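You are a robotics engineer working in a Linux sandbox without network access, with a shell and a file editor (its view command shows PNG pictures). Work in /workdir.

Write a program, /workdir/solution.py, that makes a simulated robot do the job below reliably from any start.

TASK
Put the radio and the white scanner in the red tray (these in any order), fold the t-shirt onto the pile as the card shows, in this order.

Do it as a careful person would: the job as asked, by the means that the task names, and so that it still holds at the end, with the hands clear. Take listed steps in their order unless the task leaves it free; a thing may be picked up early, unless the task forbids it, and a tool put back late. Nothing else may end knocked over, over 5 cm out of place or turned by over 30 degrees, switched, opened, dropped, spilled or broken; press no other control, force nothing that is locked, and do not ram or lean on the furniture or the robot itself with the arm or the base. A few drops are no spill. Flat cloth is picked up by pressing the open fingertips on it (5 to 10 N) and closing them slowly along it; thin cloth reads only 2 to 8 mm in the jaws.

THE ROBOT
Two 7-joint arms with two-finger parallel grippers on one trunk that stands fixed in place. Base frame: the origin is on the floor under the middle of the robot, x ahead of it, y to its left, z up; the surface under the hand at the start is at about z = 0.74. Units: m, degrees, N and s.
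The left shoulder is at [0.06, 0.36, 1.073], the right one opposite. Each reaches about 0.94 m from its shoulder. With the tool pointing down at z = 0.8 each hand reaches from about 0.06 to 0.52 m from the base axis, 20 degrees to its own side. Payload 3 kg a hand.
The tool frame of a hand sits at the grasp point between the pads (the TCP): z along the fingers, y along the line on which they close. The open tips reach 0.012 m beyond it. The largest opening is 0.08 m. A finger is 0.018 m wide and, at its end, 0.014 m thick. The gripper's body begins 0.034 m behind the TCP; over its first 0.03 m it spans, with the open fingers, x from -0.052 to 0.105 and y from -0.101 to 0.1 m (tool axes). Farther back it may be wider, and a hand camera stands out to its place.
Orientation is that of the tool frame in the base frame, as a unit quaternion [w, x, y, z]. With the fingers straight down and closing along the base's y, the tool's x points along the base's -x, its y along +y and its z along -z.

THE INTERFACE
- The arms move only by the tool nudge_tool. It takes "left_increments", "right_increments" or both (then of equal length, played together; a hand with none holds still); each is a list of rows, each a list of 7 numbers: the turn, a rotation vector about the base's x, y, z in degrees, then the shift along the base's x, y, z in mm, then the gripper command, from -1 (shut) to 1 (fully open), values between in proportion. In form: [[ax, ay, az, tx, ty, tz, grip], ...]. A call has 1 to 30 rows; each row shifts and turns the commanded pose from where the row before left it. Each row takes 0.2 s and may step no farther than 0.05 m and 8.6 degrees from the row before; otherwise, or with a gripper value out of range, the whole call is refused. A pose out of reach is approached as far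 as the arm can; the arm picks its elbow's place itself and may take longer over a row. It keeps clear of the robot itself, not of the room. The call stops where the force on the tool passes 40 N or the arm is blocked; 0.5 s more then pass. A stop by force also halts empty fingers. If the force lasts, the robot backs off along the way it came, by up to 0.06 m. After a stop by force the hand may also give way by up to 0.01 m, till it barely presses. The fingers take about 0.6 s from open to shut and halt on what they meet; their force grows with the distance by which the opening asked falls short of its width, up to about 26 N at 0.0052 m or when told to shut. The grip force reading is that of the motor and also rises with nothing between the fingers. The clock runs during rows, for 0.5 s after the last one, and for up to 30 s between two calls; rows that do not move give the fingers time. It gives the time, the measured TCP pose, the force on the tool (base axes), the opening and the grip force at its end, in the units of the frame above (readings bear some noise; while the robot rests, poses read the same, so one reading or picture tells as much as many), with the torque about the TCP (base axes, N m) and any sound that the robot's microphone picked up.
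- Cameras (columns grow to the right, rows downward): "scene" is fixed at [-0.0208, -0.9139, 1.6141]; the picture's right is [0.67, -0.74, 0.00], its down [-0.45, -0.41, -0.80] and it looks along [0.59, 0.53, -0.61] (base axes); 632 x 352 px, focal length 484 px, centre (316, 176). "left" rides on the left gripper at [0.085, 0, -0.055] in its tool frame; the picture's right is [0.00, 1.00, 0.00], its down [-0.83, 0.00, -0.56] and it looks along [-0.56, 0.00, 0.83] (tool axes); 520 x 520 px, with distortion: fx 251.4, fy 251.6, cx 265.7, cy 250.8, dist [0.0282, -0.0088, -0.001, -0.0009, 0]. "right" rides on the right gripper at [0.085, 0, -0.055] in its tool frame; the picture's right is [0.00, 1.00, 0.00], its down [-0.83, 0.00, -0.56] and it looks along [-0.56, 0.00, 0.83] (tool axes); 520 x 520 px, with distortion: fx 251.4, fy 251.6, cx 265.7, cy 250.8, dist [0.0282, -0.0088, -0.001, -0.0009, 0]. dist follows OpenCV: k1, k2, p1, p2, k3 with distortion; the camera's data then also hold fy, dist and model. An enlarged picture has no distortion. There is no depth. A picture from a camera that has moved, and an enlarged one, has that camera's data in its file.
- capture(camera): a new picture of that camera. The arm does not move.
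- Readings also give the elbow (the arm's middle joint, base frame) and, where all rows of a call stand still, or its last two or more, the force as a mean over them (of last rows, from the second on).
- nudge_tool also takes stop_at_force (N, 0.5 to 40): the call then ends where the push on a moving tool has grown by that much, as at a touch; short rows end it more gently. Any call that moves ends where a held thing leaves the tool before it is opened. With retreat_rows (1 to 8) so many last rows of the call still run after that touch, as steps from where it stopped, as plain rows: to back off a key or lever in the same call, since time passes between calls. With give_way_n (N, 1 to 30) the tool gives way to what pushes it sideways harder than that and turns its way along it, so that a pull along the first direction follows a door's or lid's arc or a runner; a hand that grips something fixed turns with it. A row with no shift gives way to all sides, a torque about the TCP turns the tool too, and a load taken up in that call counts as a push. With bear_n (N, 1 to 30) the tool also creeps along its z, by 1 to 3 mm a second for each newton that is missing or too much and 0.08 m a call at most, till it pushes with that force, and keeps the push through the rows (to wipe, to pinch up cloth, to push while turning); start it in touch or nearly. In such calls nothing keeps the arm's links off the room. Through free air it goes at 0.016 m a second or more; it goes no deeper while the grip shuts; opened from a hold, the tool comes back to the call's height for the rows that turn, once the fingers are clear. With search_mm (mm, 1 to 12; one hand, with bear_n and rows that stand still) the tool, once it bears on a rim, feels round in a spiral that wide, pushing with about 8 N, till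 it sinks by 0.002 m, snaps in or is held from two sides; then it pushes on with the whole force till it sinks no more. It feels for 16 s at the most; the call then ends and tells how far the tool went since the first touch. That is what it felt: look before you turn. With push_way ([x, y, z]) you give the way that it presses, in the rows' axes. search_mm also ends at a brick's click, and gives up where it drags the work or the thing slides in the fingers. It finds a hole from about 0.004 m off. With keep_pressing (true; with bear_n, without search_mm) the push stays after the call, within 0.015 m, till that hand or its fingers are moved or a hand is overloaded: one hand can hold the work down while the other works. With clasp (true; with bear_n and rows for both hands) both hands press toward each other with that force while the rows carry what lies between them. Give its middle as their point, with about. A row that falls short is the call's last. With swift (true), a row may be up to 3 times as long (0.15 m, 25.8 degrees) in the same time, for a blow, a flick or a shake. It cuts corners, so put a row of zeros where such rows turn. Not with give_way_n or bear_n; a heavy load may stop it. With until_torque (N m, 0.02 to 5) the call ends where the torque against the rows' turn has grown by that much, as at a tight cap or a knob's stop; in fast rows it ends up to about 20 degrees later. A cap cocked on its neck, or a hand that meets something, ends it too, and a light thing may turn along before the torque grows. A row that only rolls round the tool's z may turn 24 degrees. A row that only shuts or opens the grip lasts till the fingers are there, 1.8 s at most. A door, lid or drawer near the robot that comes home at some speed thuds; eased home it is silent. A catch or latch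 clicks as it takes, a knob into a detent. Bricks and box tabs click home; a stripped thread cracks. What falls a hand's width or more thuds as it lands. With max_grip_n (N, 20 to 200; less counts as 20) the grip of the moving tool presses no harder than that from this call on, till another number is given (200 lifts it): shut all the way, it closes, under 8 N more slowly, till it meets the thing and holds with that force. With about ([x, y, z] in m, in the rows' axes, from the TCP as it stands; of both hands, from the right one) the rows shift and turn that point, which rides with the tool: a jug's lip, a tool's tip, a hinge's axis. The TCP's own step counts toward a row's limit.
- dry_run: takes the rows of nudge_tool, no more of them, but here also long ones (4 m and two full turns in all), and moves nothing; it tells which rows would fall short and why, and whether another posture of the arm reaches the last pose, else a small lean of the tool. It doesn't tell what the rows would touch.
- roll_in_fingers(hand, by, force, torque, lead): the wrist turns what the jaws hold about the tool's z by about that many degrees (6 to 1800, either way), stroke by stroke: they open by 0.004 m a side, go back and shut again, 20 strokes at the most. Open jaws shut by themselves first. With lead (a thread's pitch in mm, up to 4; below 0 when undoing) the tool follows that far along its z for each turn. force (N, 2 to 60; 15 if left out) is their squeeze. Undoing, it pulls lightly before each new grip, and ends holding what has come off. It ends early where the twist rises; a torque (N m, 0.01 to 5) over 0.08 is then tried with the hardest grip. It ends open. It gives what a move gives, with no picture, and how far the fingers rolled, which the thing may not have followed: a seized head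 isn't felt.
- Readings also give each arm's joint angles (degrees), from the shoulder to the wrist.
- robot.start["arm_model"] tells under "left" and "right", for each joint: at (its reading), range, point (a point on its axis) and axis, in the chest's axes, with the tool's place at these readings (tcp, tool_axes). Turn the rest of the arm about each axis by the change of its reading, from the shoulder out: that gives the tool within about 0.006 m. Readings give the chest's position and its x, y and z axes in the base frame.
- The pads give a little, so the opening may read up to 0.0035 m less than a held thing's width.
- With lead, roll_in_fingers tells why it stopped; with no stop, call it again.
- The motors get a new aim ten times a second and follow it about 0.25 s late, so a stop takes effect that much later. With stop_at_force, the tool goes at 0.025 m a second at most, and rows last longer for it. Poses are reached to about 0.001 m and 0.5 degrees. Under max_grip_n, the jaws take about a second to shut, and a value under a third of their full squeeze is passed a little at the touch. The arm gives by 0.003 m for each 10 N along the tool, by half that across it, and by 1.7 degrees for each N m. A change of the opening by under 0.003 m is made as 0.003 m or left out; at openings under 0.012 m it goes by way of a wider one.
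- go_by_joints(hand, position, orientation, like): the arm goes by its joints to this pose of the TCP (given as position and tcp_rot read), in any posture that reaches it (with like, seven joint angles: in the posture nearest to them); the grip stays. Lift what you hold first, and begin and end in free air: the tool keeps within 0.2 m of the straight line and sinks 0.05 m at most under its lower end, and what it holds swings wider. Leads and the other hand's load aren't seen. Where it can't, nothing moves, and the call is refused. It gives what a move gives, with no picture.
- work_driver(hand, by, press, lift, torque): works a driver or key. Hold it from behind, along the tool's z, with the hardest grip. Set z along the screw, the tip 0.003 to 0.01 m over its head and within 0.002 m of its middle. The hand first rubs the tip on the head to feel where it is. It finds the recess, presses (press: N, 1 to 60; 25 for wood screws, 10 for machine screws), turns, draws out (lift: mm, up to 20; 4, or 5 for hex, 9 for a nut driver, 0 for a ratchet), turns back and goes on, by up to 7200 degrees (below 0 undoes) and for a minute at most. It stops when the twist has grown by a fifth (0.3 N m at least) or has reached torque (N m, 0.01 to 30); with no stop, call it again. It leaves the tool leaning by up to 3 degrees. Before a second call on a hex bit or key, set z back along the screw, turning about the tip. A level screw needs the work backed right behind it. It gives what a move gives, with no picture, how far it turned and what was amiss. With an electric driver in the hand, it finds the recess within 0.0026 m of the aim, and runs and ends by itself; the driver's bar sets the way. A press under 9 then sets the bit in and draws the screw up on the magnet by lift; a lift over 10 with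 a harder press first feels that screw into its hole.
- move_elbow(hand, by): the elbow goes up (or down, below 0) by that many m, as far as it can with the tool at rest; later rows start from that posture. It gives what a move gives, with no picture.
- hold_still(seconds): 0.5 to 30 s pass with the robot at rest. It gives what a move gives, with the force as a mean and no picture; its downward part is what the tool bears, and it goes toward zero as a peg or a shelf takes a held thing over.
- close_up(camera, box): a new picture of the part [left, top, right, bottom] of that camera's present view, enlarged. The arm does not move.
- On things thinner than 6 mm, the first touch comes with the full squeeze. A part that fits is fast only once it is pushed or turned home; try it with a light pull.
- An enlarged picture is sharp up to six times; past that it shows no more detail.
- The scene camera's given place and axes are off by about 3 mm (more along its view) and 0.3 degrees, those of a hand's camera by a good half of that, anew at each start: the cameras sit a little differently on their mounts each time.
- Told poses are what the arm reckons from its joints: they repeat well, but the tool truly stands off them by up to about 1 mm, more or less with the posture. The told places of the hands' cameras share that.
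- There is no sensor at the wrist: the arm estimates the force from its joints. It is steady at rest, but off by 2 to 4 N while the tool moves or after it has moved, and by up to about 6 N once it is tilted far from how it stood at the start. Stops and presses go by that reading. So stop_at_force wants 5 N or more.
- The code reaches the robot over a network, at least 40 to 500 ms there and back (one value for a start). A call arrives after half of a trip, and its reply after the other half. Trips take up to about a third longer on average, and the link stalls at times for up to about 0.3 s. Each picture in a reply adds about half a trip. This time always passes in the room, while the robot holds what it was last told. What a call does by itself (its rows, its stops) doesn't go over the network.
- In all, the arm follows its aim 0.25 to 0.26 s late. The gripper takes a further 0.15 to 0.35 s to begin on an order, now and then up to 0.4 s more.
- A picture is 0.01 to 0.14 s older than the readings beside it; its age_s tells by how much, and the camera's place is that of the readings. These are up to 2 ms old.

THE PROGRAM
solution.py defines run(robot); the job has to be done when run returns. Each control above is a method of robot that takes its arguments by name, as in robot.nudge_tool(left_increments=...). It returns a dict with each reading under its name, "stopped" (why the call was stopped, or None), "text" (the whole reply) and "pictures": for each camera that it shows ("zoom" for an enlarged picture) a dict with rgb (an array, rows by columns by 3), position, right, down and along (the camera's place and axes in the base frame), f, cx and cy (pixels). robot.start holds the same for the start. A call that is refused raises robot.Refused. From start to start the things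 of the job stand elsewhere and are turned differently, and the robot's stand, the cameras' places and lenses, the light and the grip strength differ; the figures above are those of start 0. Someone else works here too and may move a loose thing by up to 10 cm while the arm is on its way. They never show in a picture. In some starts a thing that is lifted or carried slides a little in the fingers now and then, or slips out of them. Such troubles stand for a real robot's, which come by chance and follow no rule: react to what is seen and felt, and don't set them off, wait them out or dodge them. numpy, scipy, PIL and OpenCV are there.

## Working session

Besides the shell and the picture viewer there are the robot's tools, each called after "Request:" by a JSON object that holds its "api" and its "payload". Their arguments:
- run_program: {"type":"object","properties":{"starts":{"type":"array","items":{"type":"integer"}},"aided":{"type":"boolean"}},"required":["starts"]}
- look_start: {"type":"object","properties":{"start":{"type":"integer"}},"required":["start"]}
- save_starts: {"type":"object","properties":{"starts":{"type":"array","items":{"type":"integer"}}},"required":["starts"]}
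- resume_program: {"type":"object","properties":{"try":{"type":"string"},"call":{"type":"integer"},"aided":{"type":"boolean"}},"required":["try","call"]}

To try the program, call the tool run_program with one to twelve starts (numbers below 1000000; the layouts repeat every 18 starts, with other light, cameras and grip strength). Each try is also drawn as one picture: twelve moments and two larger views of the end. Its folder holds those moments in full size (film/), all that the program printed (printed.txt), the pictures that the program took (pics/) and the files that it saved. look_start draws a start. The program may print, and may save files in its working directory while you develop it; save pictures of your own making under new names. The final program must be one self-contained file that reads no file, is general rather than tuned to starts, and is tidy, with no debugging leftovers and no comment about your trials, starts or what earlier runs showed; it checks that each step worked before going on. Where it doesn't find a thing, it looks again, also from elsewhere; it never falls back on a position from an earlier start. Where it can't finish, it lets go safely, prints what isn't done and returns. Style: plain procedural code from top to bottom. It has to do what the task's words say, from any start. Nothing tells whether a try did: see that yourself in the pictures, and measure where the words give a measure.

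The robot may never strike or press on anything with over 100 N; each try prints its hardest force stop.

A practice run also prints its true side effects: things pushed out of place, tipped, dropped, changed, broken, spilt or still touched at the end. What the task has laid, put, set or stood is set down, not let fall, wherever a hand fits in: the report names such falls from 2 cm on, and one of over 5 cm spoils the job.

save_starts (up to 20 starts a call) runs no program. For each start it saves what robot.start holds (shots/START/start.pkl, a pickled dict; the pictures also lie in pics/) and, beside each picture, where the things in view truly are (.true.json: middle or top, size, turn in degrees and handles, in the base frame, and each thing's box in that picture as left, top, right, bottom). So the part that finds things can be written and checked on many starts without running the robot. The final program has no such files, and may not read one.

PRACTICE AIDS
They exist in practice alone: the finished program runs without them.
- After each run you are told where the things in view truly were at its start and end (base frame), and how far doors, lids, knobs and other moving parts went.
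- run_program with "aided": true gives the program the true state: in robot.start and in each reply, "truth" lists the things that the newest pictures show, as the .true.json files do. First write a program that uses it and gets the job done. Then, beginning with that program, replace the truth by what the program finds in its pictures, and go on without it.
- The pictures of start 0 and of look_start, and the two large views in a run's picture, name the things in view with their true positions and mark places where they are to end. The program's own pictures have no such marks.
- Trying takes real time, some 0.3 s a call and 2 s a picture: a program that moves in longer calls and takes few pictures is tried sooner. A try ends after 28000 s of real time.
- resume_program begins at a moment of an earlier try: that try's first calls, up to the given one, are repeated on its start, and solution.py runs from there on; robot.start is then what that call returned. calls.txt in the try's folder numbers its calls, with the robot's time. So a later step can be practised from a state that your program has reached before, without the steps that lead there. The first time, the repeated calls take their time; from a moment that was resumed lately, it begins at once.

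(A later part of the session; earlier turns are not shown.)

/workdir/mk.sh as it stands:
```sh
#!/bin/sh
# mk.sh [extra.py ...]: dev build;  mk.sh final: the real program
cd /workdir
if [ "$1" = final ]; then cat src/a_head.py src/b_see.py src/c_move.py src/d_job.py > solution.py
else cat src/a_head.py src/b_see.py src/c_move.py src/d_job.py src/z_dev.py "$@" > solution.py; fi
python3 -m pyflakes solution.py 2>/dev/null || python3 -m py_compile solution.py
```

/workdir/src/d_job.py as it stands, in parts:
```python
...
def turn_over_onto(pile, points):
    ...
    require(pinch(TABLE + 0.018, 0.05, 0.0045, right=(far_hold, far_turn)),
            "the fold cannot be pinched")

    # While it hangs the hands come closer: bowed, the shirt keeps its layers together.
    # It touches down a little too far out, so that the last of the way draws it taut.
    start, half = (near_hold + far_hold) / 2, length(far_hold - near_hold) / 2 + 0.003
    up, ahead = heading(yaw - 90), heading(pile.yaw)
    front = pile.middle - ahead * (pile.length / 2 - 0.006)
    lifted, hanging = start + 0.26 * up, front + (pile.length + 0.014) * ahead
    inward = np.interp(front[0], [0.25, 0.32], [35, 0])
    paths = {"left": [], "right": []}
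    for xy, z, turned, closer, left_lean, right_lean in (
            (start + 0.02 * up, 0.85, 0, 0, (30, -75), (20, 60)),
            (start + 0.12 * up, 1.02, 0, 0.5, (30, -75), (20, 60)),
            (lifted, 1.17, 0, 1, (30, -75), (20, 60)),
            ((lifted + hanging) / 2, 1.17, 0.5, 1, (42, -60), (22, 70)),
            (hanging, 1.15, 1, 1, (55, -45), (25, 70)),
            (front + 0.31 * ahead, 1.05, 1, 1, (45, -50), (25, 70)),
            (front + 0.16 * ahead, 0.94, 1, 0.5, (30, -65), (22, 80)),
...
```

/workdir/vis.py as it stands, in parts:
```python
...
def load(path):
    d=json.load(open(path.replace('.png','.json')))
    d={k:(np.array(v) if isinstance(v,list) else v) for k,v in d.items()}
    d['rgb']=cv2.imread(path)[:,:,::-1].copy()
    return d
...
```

```bash
cd /workdir; cat allst.py; cat tmp/q.py; cat lib.py | head -60
```

```text
import sys,glob,pickle,os
sys.path.insert(0,'tmp'); import core as C
from vis import *
# allst.py runs... : cache stage images + metrics in tmp/cache/<dir>.pkl
os.makedirs('tmp/cache',exist_ok=True); res=0.0013
def crop(p,mid,yaw,z,hu=.205,hw=.175):
    a,b=C.heading(yaw),C.heading(yaw+90)
    U,W=np.meshgrid(np.arange(hu,-hu,-res),np.arange(hw,-hw,-res),indexing='ij'); XY=mid+U[...,None]*a+W[...,None]*b
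    uv=project(p,np.dstack([XY,np.full(U.shape,z)])).astype(np.float32)
    im=cv2.remap(p['rgb'][:,:,::-1],uv[...,0],uv[...,1],cv2.INTER_CUBIC).astype(np.float32)
    h,w=U.shape
    return (im*185/np.median(im[int(h*.63):int(h*.82),int(w*.3):int(w*.7),0])).clip(0,255).astype(np.uint8)
def one(d):
    out='tmp/cache/'+d[5:]+'.pkl'
    if os.path.exists(out): return
    try:
        C.now.pop('table_edge',None); C.now['table_edge']=e=__import__('te').table_edge(d)
        F=sorted(glob.glob(d+'/pics/*_right.png')); P=[p for p in map(load,F[-12:]) if p['position'][2]>1.1]
        def area(p):
            v,s=C.top_view(p,0.76); return (C.is_blue(v)&s&(C.GRID[...,0]<e+0.62)&(C.GRID[...,0]>e-0.05)&(C.GRID[...,1]<0.2)).sum()*4e-6
        i=max(j for j,p in enumerate(P) if area(p)>0.14); home=C.find_pile(P[i-1])
        pile=C.find_pile(P[i]) or C.find_pile(P[i],C.GRID[C.find_shirt(P[i-2],home,0.75)][:,1].min()-0.012)
        b=[C.box_around(C.find_shirt(P[i-k],home)) for k in (4,3,2)]
        R=dict(e=e,pile=tuple(pile),home=tuple(home),boxes=[tuple(x) for x in b],tucks=len(P)-3-i)
        R['far']=crop(P[i-4],b[0].middle,-90,.745,.39,.27); R['strip']=crop(P[i-3],b[1].middle,-90,.745,.37)
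        R['packet']=crop(P[i-2],b[2].middle,-90,.75); R['turned']=crop(P[i+1],pile.middle,pile.yaw,.787); R['final']=f=crop(P[-2],pile.middle,pile.yaw,.787)
        m=(f[...,2].astype(float)/np.maximum(f[...,0],1)>0.72); m[:90]=0; m[165:]=0; m[:,:65]=0; m[:,-65:]=0
        yy,xx=np.nonzero(m); mid=np.median(yy); k=np.abs(yy-mid)<22
        (cx,cy),(w,h),ang=cv2.minAreaRect(np.c_[xx[k],yy[k]].astype(np.float32))
        ang=C.nearest_turn(ang,0,90)
        R['text']=((.205-cy*res)*1000,(.175-cx*res)*1000,-ang)
        pickle.dump(R,open(out,'wb'))
    except Exception as x: print(d,'ERR',repr(x))
if __name__=='__main__':
    from multiprocessing import Pool
    D=[d for r in sys.argv[1:] for d in sorted(glob.glob(f'runs/{r}_start*'))]
    with Pool(4) as p: p.map(one,D)
    for d in D:
        f='tmp/cache/'+d[5:]+'.pkl'
        if os.path.exists(f):
            R=pickle.load(open(f,'rb')); print(d[5:],'L%-2d'%(int(d.split('start')[1])%18),'e %.3f'%R['e'],'text u,w,ang',np.round(R['text'],1).tolist(),'tucks',R['tucks'],'strip %.3f x %.3f'%R['boxes'][1][2:],'packet %.3f x %.3f'%R['boxes'][2][2:],'pile yaw %.0f x %.2f'%(R['pile'][1],R['pile'][0][0]))
import sys,glob,pickle,os
sys.path.insert(0,'tmp'); sys.path.insert(0,'.'); import core as C
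from vis import *
def pics(d):
    f='tmp/cache/pics_'+d[5:]+'.pk'
    if os.path.exists(f): return pickle.load(open(f,'rb'))
    R=pickle.load(open('tmp/cache/'+d[5:]+'.pkl','rb'))
    F=sorted(glob.glob(d+'/pics/*_right.png')); F=[f_ for f_ in F[-12:] if json.load(open(f_.replace('.png','.json')))['position'][2]>1.1]
    i=len(F)-3-R['tucks']; r=dict(e=R['e'],pile=R['pile'],bare=F[i],turned=F[i+1],final=F[-2]); pickle.dump(r,open(f,'wb')); return r
def label(pic,pile,z):
    view,shown=C.top_view(pic,z)
    white=C.contains(pile,C.GRID,-0.03)&(C.excess(view,2,0)<0.25)
    words=C.patches(cv2.dilate(white.astype(np.uint8),np.ones((3,7),np.uint8)),0.001)
    w=max(words,key=np.sum)&white; P=C.GRID[w]; m=P.mean(0); ax=np.linalg.svd(P-m,full_matrices=False)[2][0]
    return (m-pile.middle)@C.heading(pile.yaw)*1000,(m-pile.middle)@C.heading(pile.yaw+90)*1000,C.nearest_turn(C.bearing(ax)-90-pile.yaw,0),white,view
if __name__=='__main__':
  rows=[]; ims=[]
  for f in sorted([f for r in (sys.argv[1:] or ['0']) for f in glob.glob('tmp/cache/'+r+'*.pkl')]):
    d='runs/'+f[10:-4]; r=pics(d); C.now['table_edge']=r['e']; pile=C.Box(*r['pile'])
    b=label(load(r['bare']),pile,C.PILE_TOP); *t,white,view=label(load(r['turned']),pile,C.PILE_TOP+0.015)
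    shade=cv2.GaussianBlur(np.log(view[...,2]+1),(0,0),1.2); g=np.hypot(*np.gradient(shade))
    u=(C.GRID-pile.middle)@C.heading(pile.yaw); w=(C.GRID-pile.middle)@C.heading(pile.yaw+90)
    collar=np.hypot((u-0.17)/0.115,(w-t[1]/1000*1.5)/0.105)<1
    zone=C.contains(pile,C.GRID,-0.028)&~collar&~(cv2.dilate(white.astype(np.uint8),np.ones((13,13)))>0)
    rows.append((d[-4:],*b[:3],*t,np.percentile(g[zone],99)*1000,np.percentile(g[zone],90)*1000))
  for r in sorted(rows,key=lambda r:-r[7]): print(r[0],'bare %4.0f %3.0f %4.1f | shirt %4.0f %4.0f %4.1f | g99 %4.1f g90 %4.1f'%r[1:])
  A=np.array([r[1:] for r in rows]); print(A.mean(0).round(1),A.std(0).round(1))
import numpy as np, time, cv2
from scipy.spatial.transform import Rotation as Rot, Slerp
TABLE=0.74
DOWN=Rot.from_quat([0,1,0,0])
SH={'left':np.array([0.06,0.36,1.073]),'right':np.array([0.06,-0.36,1.073])}
S={}
def init(robot):
    S['robot']=robot; S['r']=robot.start; S['t']=time.time()
    S['grip']={h:(1.0 if robot.start[h+'_opening']>0.07 else -1.0 if robot.start[h+'_opening']<0.02 else robot.start[h+'_opening']/0.04-1) for h in SH}
def pos(h): return np.array(S['r'][h+'_position'])
def rot(h):
    q=S['r'][h+'_tcp_rot']; return Rot.from_quat([*q[1:],q[0]])
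def ori(yaw=0,lean=0,toward=0):
    """fingers down, turned by yaw about z; tips lean by `lean` toward compass direction `toward`"""
    a=np.radians(toward)
    return Rot.from_rotvec(np.radians(lean)*np.array([np.sin(a),-np.cos(a),0]))*Rot.from_euler('z',yaw,degrees=True)*DOWN
def log(tag):
    r=S['r']
    print('%-12s t=%.1f real=%.0f'%(tag,r['clock'],time.time()-S['t']),*['%s %s F%s o%.4f'%(h[0],np.round(pos(h),3),r[h+'_wrist_force'],r[h+'_opening']) for h in SH],r['stopped'] or '',file=open('log.txt','a'))
def play(paths,tag='',**kw):
    """paths: hand -> list of (p,R,grip), one per row"""
    n=len(next(iter(paths.values())))
    for i in range(0,n,30):
        args={}
        for h,path in paths.items():
            p,R=(pos(h),rot(h)) if i==0 else path[i-1][:2]
            rows=[]
            for q,Q,g in path[i:i+30]:
                rows.append([*map(float,(Q*R.inv()).as_rotvec(degrees=True)),*map(float,(np.array(q)-p)*1000),float(g)]); p,R=np.array(q),Q
            args[h+'_increments']=rows; S['grip'][h]=rows[-1][6]
        S['r']=S['robot'].nudge_tool(**args,**kw); log(tag)
        off=max(np.linalg.norm(pos(h)-np.array(path[min(i+29,n-1)][0])) for h,path in paths.items())
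        if off>0.008 and not S['r']['stopped']: note('   SHORT %.3f'%off,' | '.join(l for l in S['r']['text'].split('\n') if not l.startswith(('left_','right_','chest','clock')) and 'allow a turn' not in l)[:300])
        if S['r']['stopped'] or off>0.008: break
    return S['r']
def move(tag='',step=0.045,rows=1,left=None,right=None,**kw):
    """left/right: list of waypoints (p,R,grip) with None = keep; equal counts"""
    W={h:w for h,w in (('left',left),('right',right)) if w is not None}
    W={h:([w] if isinstance(w,tuple) else w) for h,w in W.items()}
    cur={h:(pos(h),rot(h),S['grip'][h]) for h in W}; paths={h:[] for h in W}
    for k in range(len(next(iter(W.values())))):
        nxt={h:tuple(c if w is None else w for c,w in zip(cur[h],list(W[h][k])+[None]*3)) for h in W}
        n=max(rows,*[int(np.ceil(max(np.linalg.norm(np.array(nxt[h][0])-cur[h][0])/step,np.degrees((nxt[h][1]*cur[h][1].inv()).magnitude())/8))) for h in W])
        for h in W:
            p0,R0,g0=cur[h]; p1,R1,g1=nxt[h]; rv=(R1*R0.inv()).as_rotvec()
            for i in range(1,n+1):
                t=i/n; paths[h].append((np.array(p0)*(1-t)+np.array(p1)*t,Rot.from_rotvec(rv*t)*R0,g0*(1-t)+g1*t))
        cur=nxt
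    return play(paths,tag,**kw)
def snap(cam):
    r=S['robot'].capture(camera=cam)
    if 'truth' in r:
        for t in r['truth']:
            if t['name']=='blue t-shirt': open('truth.txt','a').write('%s %s\n'%(r.get('clock',S['r']['clock']),t))
    return r['pictures'][cam]
def truth(name):
    return [t for t in S['robot'].start['truth'] if t['name']==name and 'centre' in t][0]
def stow():
    tray=truth('red tray')['centre']
    for name,dx in (('radio',-0.055),('white scanner',0.055)):
```

```bash
cd /workdir; python3 - <<'E'
import pickle,cv2,numpy as np
rows=[]
for s in (3008,3011,3010):
    R=pickle.load(open(f'tmp/cache/061_start{s}.pkl','rb'))
    ims=[R[k] for k in ('far','strip','packet','turned','final')]
    H=max(i.shape[0] for i in ims)
    rows.append(np.hstack([np.pad(i,((0,H-i.shape[0]),(0,0),(0,0))) for i in ims]))
cv2.imwrite('tmp/o.png',np.vstack(rows))
E
```

```text
(no output)
```

View /workdir/tmp/o.png

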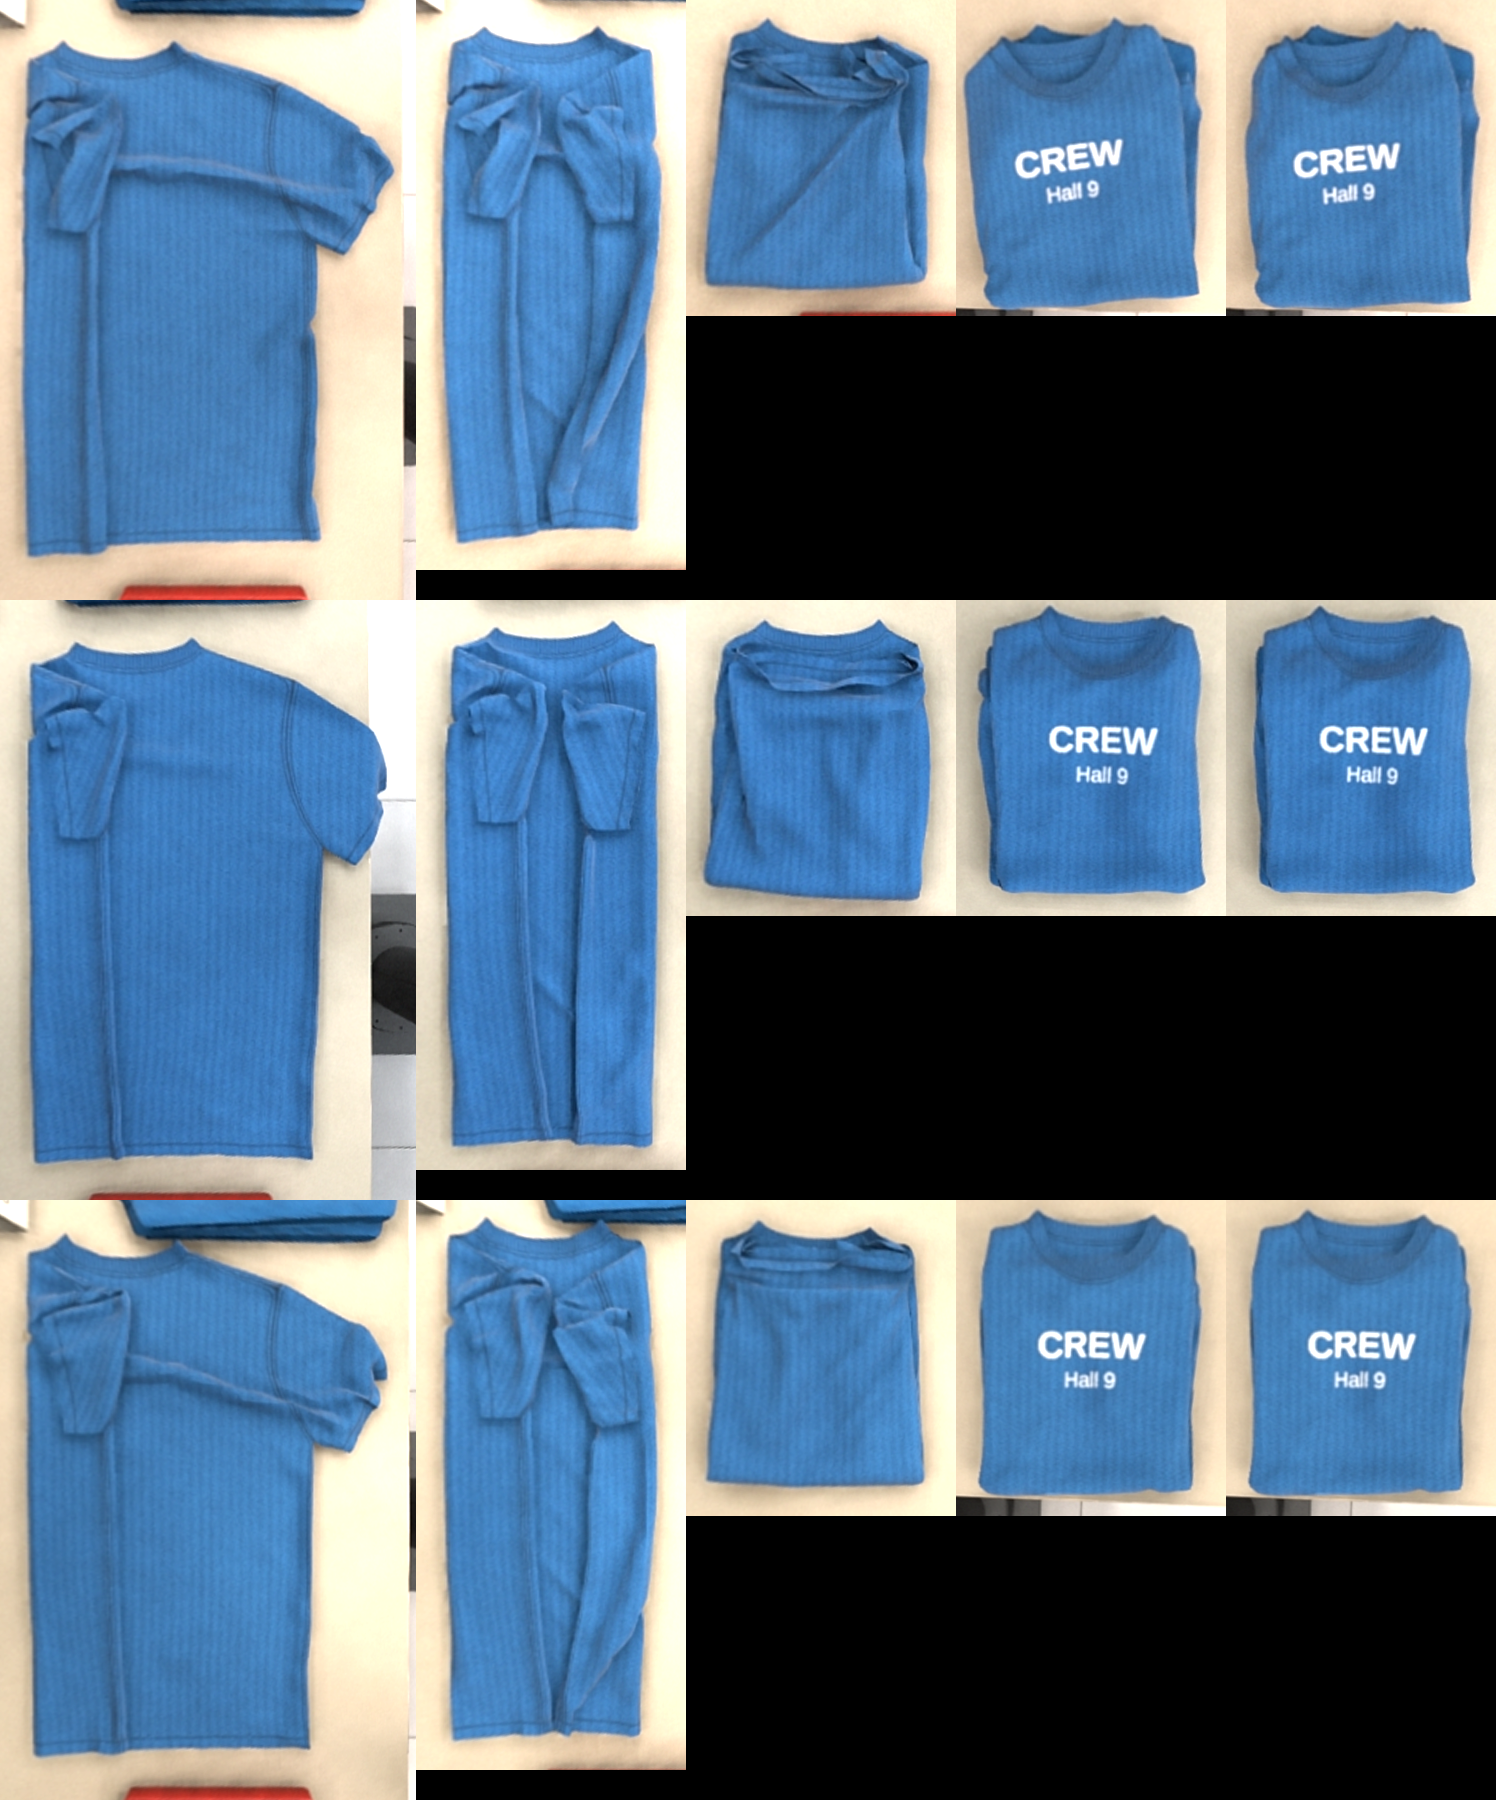

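```bash
cd /workdir; ls tmp/cache/*.pkl | sed 's/.*\///; s/_.*//' | sort | uniq -c | tr '\n' ' '; python3 - <<'E'
import pickle,cv2,numpy as np,glob
F=[f for r in ('058','060','061') for f in sorted(glob.glob(f'tmp/cache/{r}_*.pkl'))]
D=sorted([(pickle.load(open(f,'rb')),int(f.split('start')[1][:-4])) for f in F],key=lambda t:t[0]['e'])
ims=[]
for R,k in D:
    im=cv2.resize(R['strip'],None,fx=.6,fy=.6,interpolation=cv2.INTER_AREA)
    cv2.putText(im,'%d L%d e%.2f'%(k,k%18,R['e']),(2,12),0,0.42,(0,0,160),1)
    cv2.putText(im,'w%.0f'%(R['text'][1]),(2,335),0,0.5,(0,0,160),2)
    ims.append(im)
n=12
rows=[np.hstack(ims[i:i+n]) for i in range(0,len(ims),n)]
W=max(r.shape[1] for r in rows)
cv2.imwrite('tmp/o.png',np.vstack([np.pad(r,((0,0),(0,W-r.shape[1]),(0,0))) for r in rows]))
E
```

```text
     12 037      10 038      12 039      11 041      12 048      11 058      12 060      12 061 
```

View /workdir/tmp/o.png

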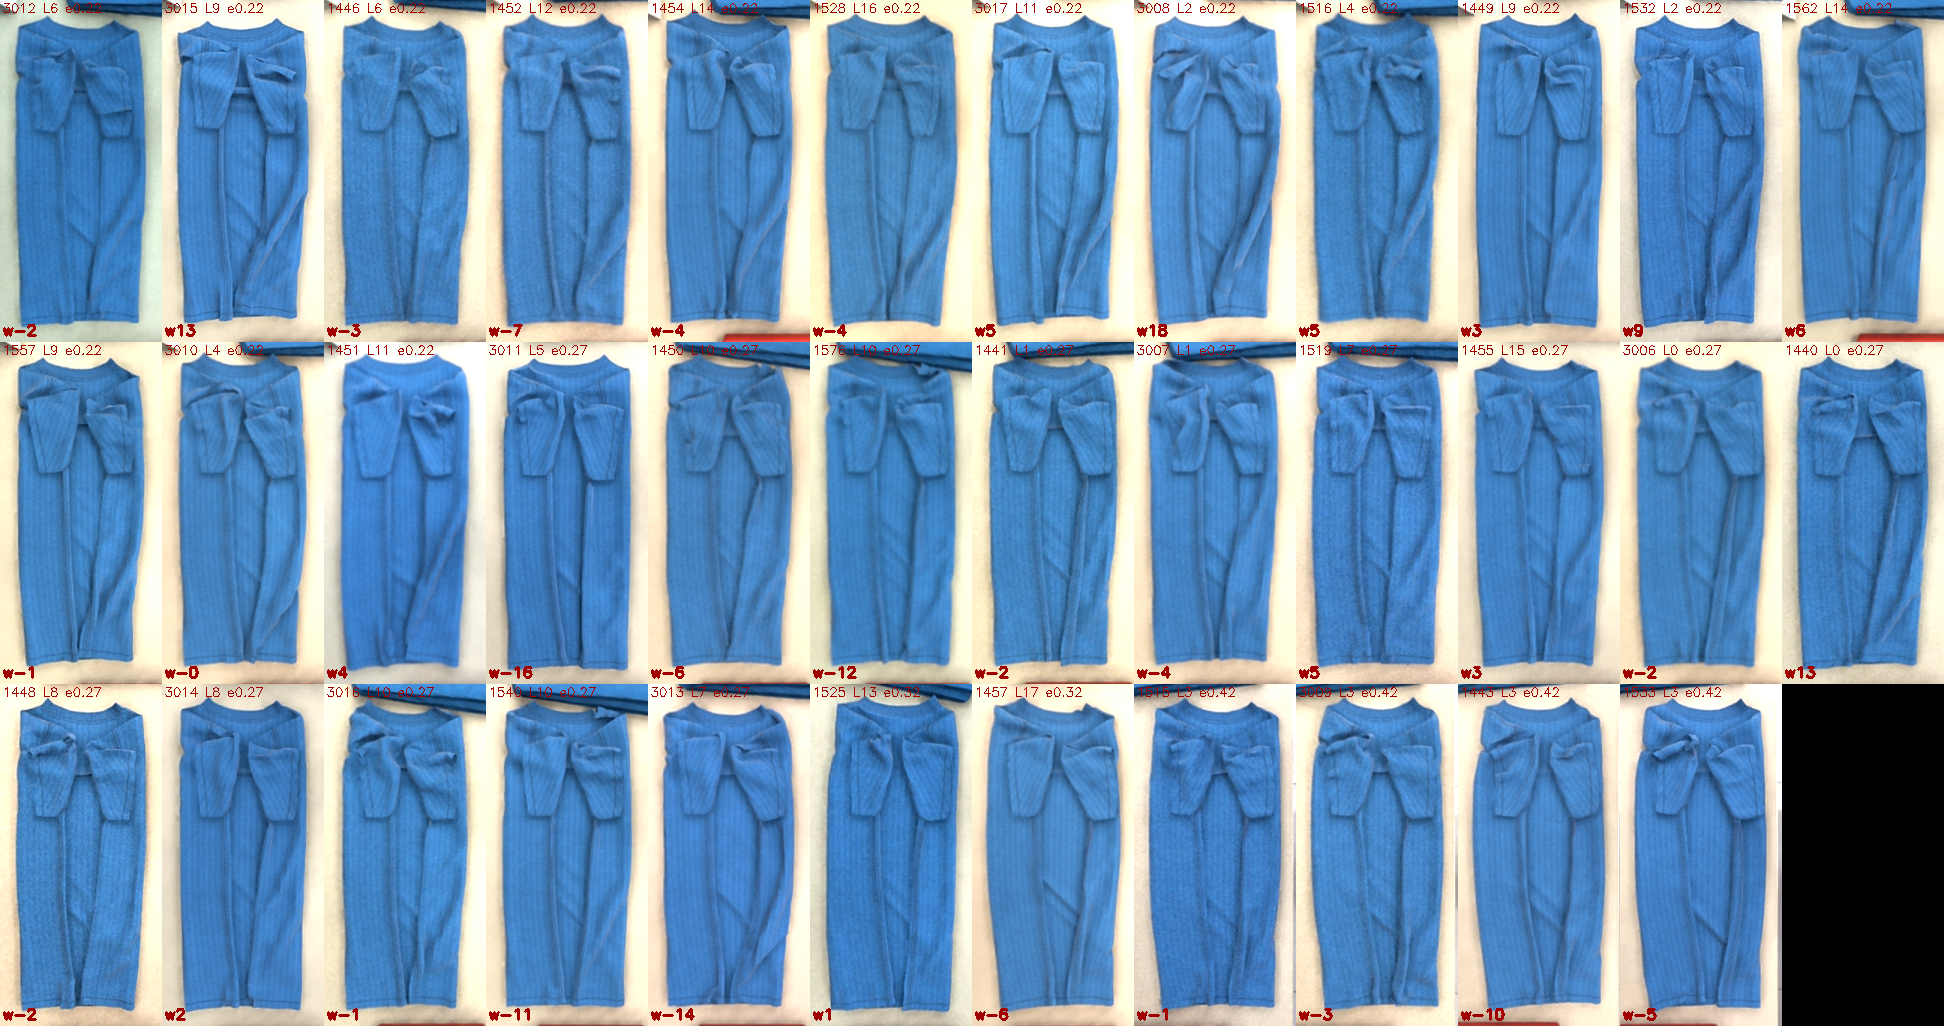

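```bash
cd /workdir; cat chk.py; for r in 058 060 061; do python3 chk.py $r tmp/o_$r.png | cut -c1-200; done
```

```text
import sys,glob
sys.path.insert(0,'tmp'); import core as C
from vis import *
# chk.py run out : shirt after the turn-over, in the frame of the bare pile (red), +25 mm (yellow)
run,out=sys.argv[1:3]; ims=[]; res=0.0011
for d in sorted(glob.glob(f'runs/{run}_start*'),key=lambda s:int(s.split('start')[-1])):
    k=int(d.split('start')[-1])
    C.now.pop('table_edge',None); C.now['table_edge']=e=__import__('te').table_edge(d)
    F=sorted(glob.glob(d+'/pics/*_right.png')); P=[p for p in map(load,F[-9:]) if p['position'][2]>1.1]
    def area(p):
        v,s=C.top_view(p,0.76); return (C.is_blue(v)&s&(C.GRID[...,0]<e+0.62)&(C.GRID[...,0]>e-0.05)&(C.GRID[...,1]<0.2)).sum()*4e-6
    i=max([j for j,p in enumerate(P) if area(p)>0.14],default=99)
    P=[p for p in P]
    if i>=len(P)-2: print(k,'no turn-over'); continue
    pile=C.find_pile(P[i]) or C.find_pile(P[i],C.GRID[C.find_shirt(P[i-2],C.find_pile(P[i-1]),0.75)][:,1].min()-0.012); a,b=C.heading(pile.yaw),C.heading(pile.yaw+90)
    U,W=np.meshgrid(np.arange(.225,-.225,-res),np.arange(.2,-.2,-res),indexing='ij'); XY=pile.middle+U[...,None]*a+W[...,None]*b
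    uv=project(P[-2],np.dstack([XY,np.full(U.shape,0.787)])).astype(np.float32)
    im=cv2.remap(P[-2]['rgb'][:,:,::-1],uv[...,0],uv[...,1],cv2.INTER_CUBIC).astype(np.float32)
    im=(im*150/np.median(im[190:230,100:260,0][im[190:230,100:260,2]<120])*1.15).clip(0,255).astype(np.uint8)
    px=lambda u,w:(int((.2-w)/res),int((.225-u)/res))
    for m,c in ((0,(0,0,255)),(0.025,(0,200,255))): cv2.rectangle(im,px(pile.length/2+m,pile.width/2+m),px(-pile.length/2-m,-pile.width/2-m),c,1)
    cv2.line(im,px(.225,0),px(.16,0),(0,0,255),1)
    pts=C.GRID[C.find_on_pile(P[-2],pile)]-pile.middle
    o=[(pts@v).max()-h for v,h in ((a,pile.length/2),(-a,pile.length/2),(b,pile.width/2),(-b,pile.width/2))]
    home=C.find_pile(P[i-1]); end=C.find_pile(P[-1])
    print(k,'L%d'%(k%18),'over far/near/left/right',np.round(np.array(o)*1000).astype(int).tolist(),'tucks',len(P)-3-i,'pile back',None if not(home and end) else ((end.middle-home.middle)*1000).round().tolist())
    cv2.putText(im,'%d (L%d)'%(k,k%18),(30,im.shape[0]-4),0,0.5,(0,120,0),2); ims.append(im)
rows=[np.hstack(ims[i:i+4]) for i in range(0,len(ims),4)]
W=max(r.shape[1] for r in rows)
cv2.imwrite(out,np.vstack([np.pad(r,((0,0),(0,W-r.shape[1]),(0,0))) for r in rows]))
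1440 L0 over far/near/left/right [13, 8, 10, 3] tucks 0 pile back [1.0, 2.0]
1441 L1 over far/near/left/right [12, -3, -1, 2] tucks 0 pile back [12.0, -2.0]
1443 L3 over far/near/left/right [12, 9, 6, 9] tucks 0 pile back [-9.0, -4.0]
1446 L6 over far/near/left/right [2, 4, 2, 7] tucks 0 pile back [-3.0, -3.0]
1448 L8 over far/near/left/right [5, 6, -1, 9] tucks 0 pile back [1.0, -7.0]
1449 L9 over far/near/left/right [4, 7, 6, 2] tucks 0 pile back [6.0, -1.0]
1450 L10 over far/near/left/right [7, 3, -1, 10] tucks 0 pile back [-8.0, -6.0]
1451 L11 over far/near/left/right [6, 4, 8, -1] tucks 0 pile back [11.0, 2.0]
1515 L3 over far/near/left/right [4, -2, 6, 3] tucks 0 pile back [-3.0, -0.0]
1516 L4 over far/near/left/right [8, 3, 5, -3] tucks 0 pile back [6.0, 1.0]
1519 L7 over far/near/left/right [7, 7, -3, 5] tucks 0 pile back [-2.0, -7.0]
1525 L13 over far/near/left/right [17, -3, 10, 2] tucks 0 pile back [-10.0, 5.0]
1528 L16 over far/near/left/right [0, 13, 1, 6] tucks 0 pile back [-8.0, -5.0]
1532 L2 over far/near/left/right [1, 13, 11, -1] tucks 0 pile back [3.0, 5.0]
1533 L3 over far/near/left/right [10, -1, -1, 4] tucks 0 pile back [-6.0, -4.0]
1540 L10 over far/near/left/right [9, 3, -2, 7] tucks 0 pile back [-6.0, -6.0]
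1557 L9 over far/near/left/right [-5, 13, -1, 6] tucks 1 pile back [0.0, -8.0]
1562 L14 over far/near/left/right [5, 2, 0, -2] tucks 0 pile back [3.0, -0.0]
1576 L10 over far/near/left/right [6, 2, -2, 12] tucks 0 pile back [-7.0, -11.0]
3006 L0 over far/near/left/right [10, 3, -2, 2] tucks 0 pile back [4.0, -2.0]
3007 L1 over far/near/left/right [-3, 10, 1, 12] tucks 0 pile back [3.0, -9.0]
3008 L2 over far/near/left/right [-2, 20, 13, 16] tucks 1 pile back [-0.0, -2.0]
3009 L3 over far/near/left/right [-4, 9, -1, 10] tucks 0 pile back [-11.0, -12.0]
3010 L4 over far/near/left/right [13, 3, 8, 6] tucks 0 pile back [8.0, 1.0]
3011 L5 over far/near/left/right [18, 0, 1, 9] tucks 2 pile back [14.0, -4.0]
3012 L6 over far/near/left/right [-3, 13, 1, 9] tucks 0 pile back [-10.0, -7.0]
3013 L7 over far/near/left/right [6, 3, 1, 11] tucks 0 pile back [-2.0, -6.0]
3014 L8 over far/near/left/right [6, 3, 6, 2] tucks 0 pile back [8.0, -2.0]
3015 L9 over far/near/left/right [11, 8, 9, -2] tucks 0 pile back [9.0, 7.0]
3016 L10 over far/near/left/right [7, -3, 7, -1] tucks 0 pile back [-3.0, -1.0]
3017 L11 over far/near/left/right [1, 7, 7, 6] tucks 0 pile back [9.0, -5.0]Traceback (most recent call last):
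  File "/workdir/chk.py", line 8, in <module>
    C.now.pop('table_edge',None); C.now['table_edge']=e=__import__('te').table_edge(d)
                                                        ~~~~~~~~~~~~~~~~~~~~~~~~~~~^^^
  File "/workdir/tmp/te.py", line 7, in table_edge
    if C.washed_out(p): p=load(sorted(glob.glob(d+'/pics/*_right.png'))[1])
                               ~~~~~~~~~~~~~~~~~~~~~~~~~~~~~~~~~~~~~~~~^^^
IndexError: list index out of range
```

```bash
cd /workdir; python3 - <<'E'
p='src/d_job.py'; s=open(p).read()
old='''    lifted, hanging = start + 0.26 * up, front + (pile.length + 0.014) * ahead
    inward = np.interp(front[0], [0.25, 0.32], [35, 0])
'''
new='''    inward = np.interp(front[0], [0.25, 0.32], [35, 0])  # the lean that reaches a near pile
    front += 0.007 * np.sin(np.radians(inward)) * ahead
    lifted, hanging = start + 0.26 * up, front + (pile.length + 0.014) * ahead
'''
assert old in s
open(p,'w').write(s.replace(old,new))
E
./mk.sh final; cp solution.py tmp/final_v7.py; diff tmp/final_v6.py solution.py; awk 'length>100' solution.py
```

```text
806a807,808
>     inward = np.interp(front[0], [0.25, 0.32], [35, 0])  # the lean that reaches a near pile
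>     front += 0.007 * np.sin(np.radians(inward)) * ahead
808d809
<     inward = np.interp(front[0], [0.25, 0.32], [35, 0])
```

Request:
{"api": "run_program", "payload": {"starts": [3018,3019,3020,3021,3022,3023,3024,3025,3026,3027,3028,3029]}}

```text
start 3018: the program ran to its end; ended at 273 s after 121 calls; force stops 1, the hardest at 40 N; side effects: none; picture: runs/062_start3018/film.png
truly, at the start (base frame, m): radio middle [0.434, 0.019, 0.753], turned 60.0 degrees; red tray top [0.47, 0.27, 0.744], turned -90.0 degrees; white scanner middle [0.603, 0.088, 0.751], turned -44.0 degrees; blue t-shirt middle [0.498, -0.302, 0.762], its own corners (two of the hem, then the upper outer ends) [[0.467, -0.379, 0.743], [0.28, -0.268, 0.742], [0.622, -0.025, 0.748], [0.417, -0.445, 0.741]], the middle of its top edge [0.703, -0.33, 0.742], 37% lying open; red tray middle [0.47, 0.27, 0.755], turned -90.0 degrees
truly, at the end (base frame, m): radio middle [0.412, 0.271, 0.757], turned 90.0 degrees; red tray top [0.47, 0.27, 0.744], turned -90.0 degrees; white scanner middle [0.532, 0.273, 0.755], turned -89.0 degrees; blue t-shirt middle [0.46, -0.686, 0.796], its own corners (two of the hem, then the upper outer ends) [[0.597, -0.632, 0.784], [0.596, -0.747, 0.782], [0.556, -0.75, 0.804], [0.539, -0.623, 0.814]], the middle of its top edge [0.642, -0.667, 0.781], 26% lying open; red tray middle [0.47, 0.27, 0.755], turned -90.0 degrees

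start 3019: the program ran to its end; ended at 288 s after 120 calls; force stops 0; side effects: none; picture: runs/062_start3019/film.png
truly, at the start (base frame, m): radio middle [0.402, 0.133, 0.753], turned -73.0 degrees; red tray top [0.57, 0.37, 0.744], turned -90.0 degrees; white scanner middle [0.737, 0.193, 0.751], turned -39.0 degrees; blue t-shirt middle [0.626, -0.174, 0.762], its own corners (two of the hem, then the upper outer ends) [[0.595, -0.251, 0.743], [0.409, -0.137, 0.742], [0.754, 0.101, 0.748], [0.544, -0.316, 0.741]], the middle of its top edge [0.831, -0.204, 0.742], 37% lying open; red tray middle [0.57, 0.37, 0.755], turned -90.0 degrees
truly, at the end (base frame, m): radio middle [0.512, 0.359, 0.757], turned -90.0 degrees; red tray top [0.57, 0.37, 0.744], turned -90.0 degrees; white scanner middle [0.625, 0.365, 0.755], turned -90.0 degrees; blue t-shirt middle [0.521, -0.584, 0.795], its own corners (two of the hem, then the upper outer ends) [[0.642, -0.566, 0.785], [0.624, -0.648, 0.796], [0.596, -0.678, 0.801], [0.613, -0.532, 0.803]], the middle of its top edge [0.698, -0.608, 0.781], 26% lying open; red tray middle [0.57, 0.37, 0.755], turned -90.0 degrees

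start 3020: the program ran to its end; ended at 295 s after 132 calls; force stops 0; side effects: none; picture: runs/062_start3020/film.png
truly, at the start (base frame, m): radio middle [0.384, 0.106, 0.753], turned 24.0 degrees; red tray top [0.47, 0.37, 0.744], turned -90.0 degrees; white scanner middle [0.628, 0.189, 0.751], turned 46.0 degrees; blue t-shirt middle [0.527, -0.193, 0.762], its own corners (two of the hem, then the upper outer ends) [[0.492, -0.268, 0.743], [0.312, -0.144, 0.742], [0.671, 0.074, 0.748], [0.437, -0.331, 0.741]], the middle of its top edge [0.731, -0.235, 0.742], 37% lying open; red tray middle [0.47, 0.37, 0.755], turned -90.0 degrees
truly, at the end (base frame, m): radio middle [0.41, 0.367, 0.757], turned -89.0 degrees; red tray top [0.47, 0.37, 0.744], turned -90.0 degrees; white scanner middle [0.524, 0.372, 0.755], turned 91.0 degrees; blue t-shirt middle [0.432, -0.54, 0.795], its own corners (two of the hem, then the upper outer ends) [[0.537, -0.49, 0.802], [0.563, -0.632, 0.788], [0.523, -0.629, 0.809], [0.499, -0.462, 0.805]], the middle of its top edge [0.602, -0.539, 0.781], 26% lying open; red tray middle [0.47, 0.37, 0.755], turned -90.0 degrees

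start 3021: the program ran to its end; ended at 287 s after 120 calls; force stops 0; side effects: none; picture: runs/062_start3021/film.png
truly, at the start (base frame, m): radio middle [0.434, 0.164, 0.753], turned 150.0 degrees; red tray top [0.52, 0.42, 0.744], turned -90.0 degrees; white scanner middle [0.615, 0.234, 0.751], turned 113.0 degrees; blue t-shirt middle [0.576, -0.134, 0.762], its own corners (two of the hem, then the upper outer ends) [[0.548, -0.212, 0.743], [0.357, -0.106, 0.742], [0.693, 0.146, 0.748], [0.5, -0.28, 0.741]], the middle of its top edge [0.783, -0.156, 0.742], 37% lying open; red tray middle [0.52, 0.42, 0.755], turned -90.0 degrees
truly, at the end (base frame, m): radio middle [0.462, 0.422, 0.757], turned 90.0 degrees; red tray top [0.52, 0.42, 0.744], turned -90.0 degrees; white scanner middle [0.576, 0.422, 0.755], turned 90.0 degrees; blue t-shirt middle [0.483, -0.557, 0.795], its own corners (two of the hem, then the upper outer ends) [[0.617, -0.513, 0.783], [0.603, -0.615, 0.784], [0.572, -0.643, 0.806], [0.568, -0.493, 0.805]], the middle of its top edge [0.662, -0.567, 0.781], 27% lying open; red tray middle [0.52, 0.42, 0.755], turned -90.0 degrees

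start 3022: the program ran to its end; ended at 290 s after 131 calls; force stops 0; side effects: none; picture: runs/062_start3022/film.png
truly, at the start (base frame, m): radio middle [0.327, 0.173, 0.753], turned 33.0 degrees; red tray top [0.47, 0.37, 0.744], turned -90.0 degrees; white scanner middle [0.56, 0.154, 0.751], turned -111.0 degrees; blue t-shirt middle [0.464, -0.185, 0.762], its own corners (two of the hem, then the upper outer ends) [[0.422, -0.257, 0.743], [0.254, -0.119, 0.742], [0.628, 0.07, 0.748], [0.363, -0.315, 0.741]], the middle of its top edge [0.663, -0.243, 0.742], 37% lying open; red tray middle [0.47, 0.37, 0.755], turned -90.0 degrees
truly, at the end (base frame, m): radio middle [0.408, 0.372, 0.757], turned 90.0 degrees; red tray top [0.47, 0.37, 0.744], turned -90.0 degrees; white scanner middle [0.522, 0.372, 0.755], turned -90.0 degrees; blue t-shirt middle [0.454, -0.633, 0.793], its own corners (two of the hem, then the upper outer ends) [[0.578, -0.575, 0.787], [0.578, -0.721, 0.785], [0.539, -0.712, 0.8], [0.545, -0.555, 0.793]], the middle of its top edge [0.636, -0.657, 0.781], 29% lying open; red tray middle [0.47, 0.37, 0.755], turned -90.0 degrees

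start 3023: the program ran to its end; ended at 279 s after 120 calls; force stops 0; side effects: none; picture: runs/062_start3023/film.png
truly, at the start (base frame, m): radio middle [0.634, 0.168, 0.753], turned 61.0 degrees; red tray top [0.57, 0.37, 0.744], turned -90.0 degrees; white scanner middle [0.734, 0.228, 0.751], turned 96.0 degrees; blue t-shirt middle [0.577, -0.194, 0.762], its own corners (two of the hem, then the upper outer ends) [[0.54, -0.268, 0.743], [0.363, -0.141, 0.742], [0.724, 0.071, 0.748], [0.485, -0.33, 0.741]], the middle of its top edge [0.78, -0.239, 0.742], 37% lying open; red tray middle [0.57, 0.37, 0.755], turned -90.0 degrees
truly, at the end (base frame, m): radio middle [0.627, 0.368, 0.757], turned 90.0 degrees; red tray top [0.57, 0.37, 0.744], turned -90.0 degrees; white scanner middle [0.514, 0.37, 0.755], turned 90.0 degrees; blue t-shirt middle [0.546, -0.612, 0.795], its own corners (two of the hem, then the upper outer ends) [[0.635, -0.576, 0.794], [0.689, -0.683, 0.78], [0.65, -0.674, 0.809], [0.604, -0.514, 0.801]], the middle of its top edge [0.722, -0.585, 0.781], 28% lying open; red tray middle [0.57, 0.37, 0.755], turned -90.0 degrees

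start 3024: the program ran to its end; ended at 281 s after 120 calls; force stops 0; side effects: none; picture: runs/062_start3024/film.png
truly, at the start (base frame, m): radio middle [0.536, 0.109, 0.753], turned 100.0 degrees; red tray top [0.52, 0.37, 0.744], turned -90.0 degrees; white scanner middle [0.646, 0.198, 0.751], turned 91.0 degrees; blue t-shirt middle [0.598, -0.207, 0.762], its own corners (two of the hem, then the upper outer ends) [[0.565, -0.284, 0.743], [0.381, -0.167, 0.742], [0.73, 0.066, 0.748], [0.513, -0.348, 0.741]], the middle of its top edge [0.802, -0.241, 0.742], 37% lying open; red tray middle [0.52, 0.37, 0.755], turned -90.0 degrees
truly, at the end (base frame, m): radio middle [0.576, 0.369, 0.757], turned 91.0 degrees; red tray top [0.52, 0.37, 0.744], turned -90.0 degrees; white scanner middle [0.463, 0.369, 0.755], turned 90.0 degrees; blue t-shirt middle [0.486, -0.627, 0.792], its own corners (two of the hem, then the upper outer ends) [[0.586, -0.578, 0.793], [0.624, -0.716, 0.784], [0.584, -0.684, 0.793], [0.561, -0.549, 0.797]], the middle of its top edge [0.662, -0.62, 0.781], 28% lying open; red tray middle [0.52, 0.37, 0.755], turned -90.0 degrees

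start 3025: the program ran to its end; ended at 295 s after 132 calls; force stops 0; side effects: none; picture: runs/062_start3025/film.png
truly, at the start (base frame, m): radio middle [0.487, 0.168, 0.753], turned -1.0 degrees; red tray top [0.52, 0.37, 0.744], turned -90.0 degrees; white scanner middle [0.767, 0.15, 0.751], turned 19.0 degrees; blue t-shirt middle [0.506, -0.213, 0.762], its own corners (two of the hem, then the upper outer ends) [[0.475, -0.29, 0.743], [0.289, -0.177, 0.742], [0.633, 0.062, 0.748], [0.424, -0.356, 0.741]], the middle of its top edge [0.712, -0.243, 0.742], 37% lying open; red tray middle [0.52, 0.37, 0.755], turned -90.0 degrees
truly, at the end (base frame, m): radio middle [0.465, 0.366, 0.757], turned -90.0 degrees; red tray top [0.52, 0.37, 0.744], turned -90.0 degrees; white scanner middle [0.574, 0.369, 0.755], turned -91.0 degrees; blue t-shirt middle [0.511, -0.555, 0.795], its own corners (two of the hem, then the upper outer ends) [[0.618, -0.47, 0.799], [0.63, -0.642, 0.803], [0.624, -0.617, 0.802], [0.573, -0.467, 0.808]], the middle of its top edge [0.698, -0.523, 0.781], 29% lying open; red tray middle [0.52, 0.37, 0.755], turned -90.0 degrees

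start 3026: the program ran to its end; ended at 322 s after 120 calls; force stops 0; side effects: none; picture: runs/062_start3026/film.png
truly, at the start (base frame, m): radio middle [0.3, 0.021, 0.753], turned -95.0 degrees; red tray top [0.47, 0.22, 0.744], turned -90.0 degrees; white scanner middle [0.396, -0.018, 0.751], turned -47.0 degrees; blue t-shirt middle [0.565, -0.345, 0.762], its own corners (two of the hem, then the upper outer ends) [[0.54, -0.424, 0.743], [0.345, -0.327, 0.742], [0.668, -0.06, 0.748], [0.495, -0.494, 0.741]], the middle of its top edge [0.772, -0.357, 0.742], 37% lying open; red tray middle [0.47, 0.22, 0.755], turned -90.0 degrees
truly, at the end (base frame, m): radio middle [0.414, 0.214, 0.757], turned -90.0 degrees; red tray top [0.47, 0.22, 0.744], turned -90.0 degrees; white scanner middle [0.527, 0.221, 0.755], turned -90.0 degrees; blue t-shirt middle [0.431, -0.737, 0.795], its own corners (two of the hem, then the upper outer ends) [[0.534, -0.674, 0.802], [0.563, -0.824, 0.784], [0.534, -0.8, 0.801], [0.517, -0.666, 0.809]], the middle of its top edge [0.618, -0.718, 0.781], 29% lying open

start 3027: the program ran to its end; ended at 280 s after 120 calls; force stops 0; side effects: none; picture: runs/062_start3027/film.png
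truly, at the start (base frame, m): radio middle [0.556, -0.043, 0.753], turned -142.0 degrees; red tray top [0.67, 0.27, 0.744], turned -90.0 degrees; white scanner middle [0.706, 0.061, 0.751], turned -19.0 degrees; blue t-shirt middle [0.701, -0.306, 0.762], its own corners (two of the hem, then the upper outer ends) [[0.668, -0.382, 0.743], [0.484, -0.265, 0.742], [0.834, -0.033, 0.748], [0.615, -0.447, 0.741]], the middle of its top edge [0.905, -0.34, 0.742], 37% lying open; red tray middle [0.67, 0.27, 0.755], turned -90.0 degrees
truly, at the end (base frame, m): radio middle [0.613, 0.267, 0.757], turned -90.0 degrees; red tray top [0.67, 0.27, 0.744], turned -90.0 degrees; white scanner middle [0.728, 0.276, 0.755], turned -90.0 degrees; blue t-shirt middle [0.635, -0.683, 0.794], its own corners (two of the hem, then the upper outer ends) [[0.753, -0.641, 0.786], [0.759, -0.717, 0.794], [0.728, -0.753, 0.801], [0.707, -0.599, 0.807]], the middle of its top edge [0.818, -0.651, 0.781], 28% lying open

start 3028: the program ran to its end; ended at 335 s after 142 calls; force stops 0; side effects: none; picture: runs/062_start3028/film.png
truly, at the start (base frame, m): radio middle [0.388, 0.159, 0.753], turned 179.0 degrees; red tray top [0.47, 0.42, 0.744], turned -90.0 degrees; white scanner middle [0.626, 0.248, 0.751], turned -118.0 degrees; blue t-shirt middle [0.581, -0.14, 0.762], its own corners (two of the hem, then the upper outer ends) [[0.559, -0.22, 0.743], [0.36, -0.129, 0.742], [0.675, 0.149, 0.748], [0.516, -0.291, 0.741]], the middle of its top edge [0.788, -0.145, 0.742], 37% lying open; red tray middle [0.47, 0.42, 0.755], turned -90.0 degrees
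truly, at the end (base frame, m): radio middle [0.414, 0.422, 0.757], turned 90.0 degrees; red tray top [0.47, 0.42, 0.744], turned -90.0 degrees; white scanner middle [0.527, 0.423, 0.755], turned -90.0 degrees; blue t-shirt middle [0.409, -0.511, 0.794], its own corners (two of the hem, then the upper outer ends) [[0.531, -0.453, 0.785], [0.537, -0.575, 0.788], [0.505, -0.571, 0.802], [0.479, -0.427, 0.797]], the middle of its top edge [0.59, -0.51, 0.781], 27% lying open; red tray middle [0.47, 0.42, 0.755], turned -90.0 degrees

start 3029: the program ran to its end; ended at 278 s after 120 calls; force stops 0; side effects: none; picture: runs/062_start3029/film.png
truly, at the start (base frame, m): radio middle [0.477, 0.062, 0.753], turned -87.0 degrees; red tray top [0.52, 0.27, 0.744], turned -90.0 degrees; white scanner middle [0.673, 0.105, 0.751], turned 18.0 degrees; blue t-shirt middle [0.612, -0.291, 0.762], its own corners (two of the hem, then the upper outer ends) [[0.585, -0.369, 0.743], [0.393, -0.266, 0.742], [0.724, -0.009, 0.748], [0.537, -0.438, 0.741]], the middle of its top edge [0.818, -0.31, 0.742], 37% lying open; red tray middle [0.52, 0.27, 0.755], turned -90.0 degrees
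truly, at the end (base frame, m): radio middle [0.462, 0.261, 0.757], turned -88.0 degrees; red tray top [0.52, 0.27, 0.744], turned -90.0 degrees; white scanner middle [0.578, 0.268, 0.755], turned -90.0 degrees; blue t-shirt middle [0.509, -0.713, 0.794], its own corners (two of the hem, then the upper outer ends) [[0.624, -0.635, 0.785], [0.644, -0.786, 0.785], [0.606, -0.804, 0.807], [0.575, -0.632, 0.792]], the middle of its top edge [0.691, -0.716, 0.781], 28% lying open; red tray middle [0.52, 0.27, 0.755], turned -90.0 degrees
```

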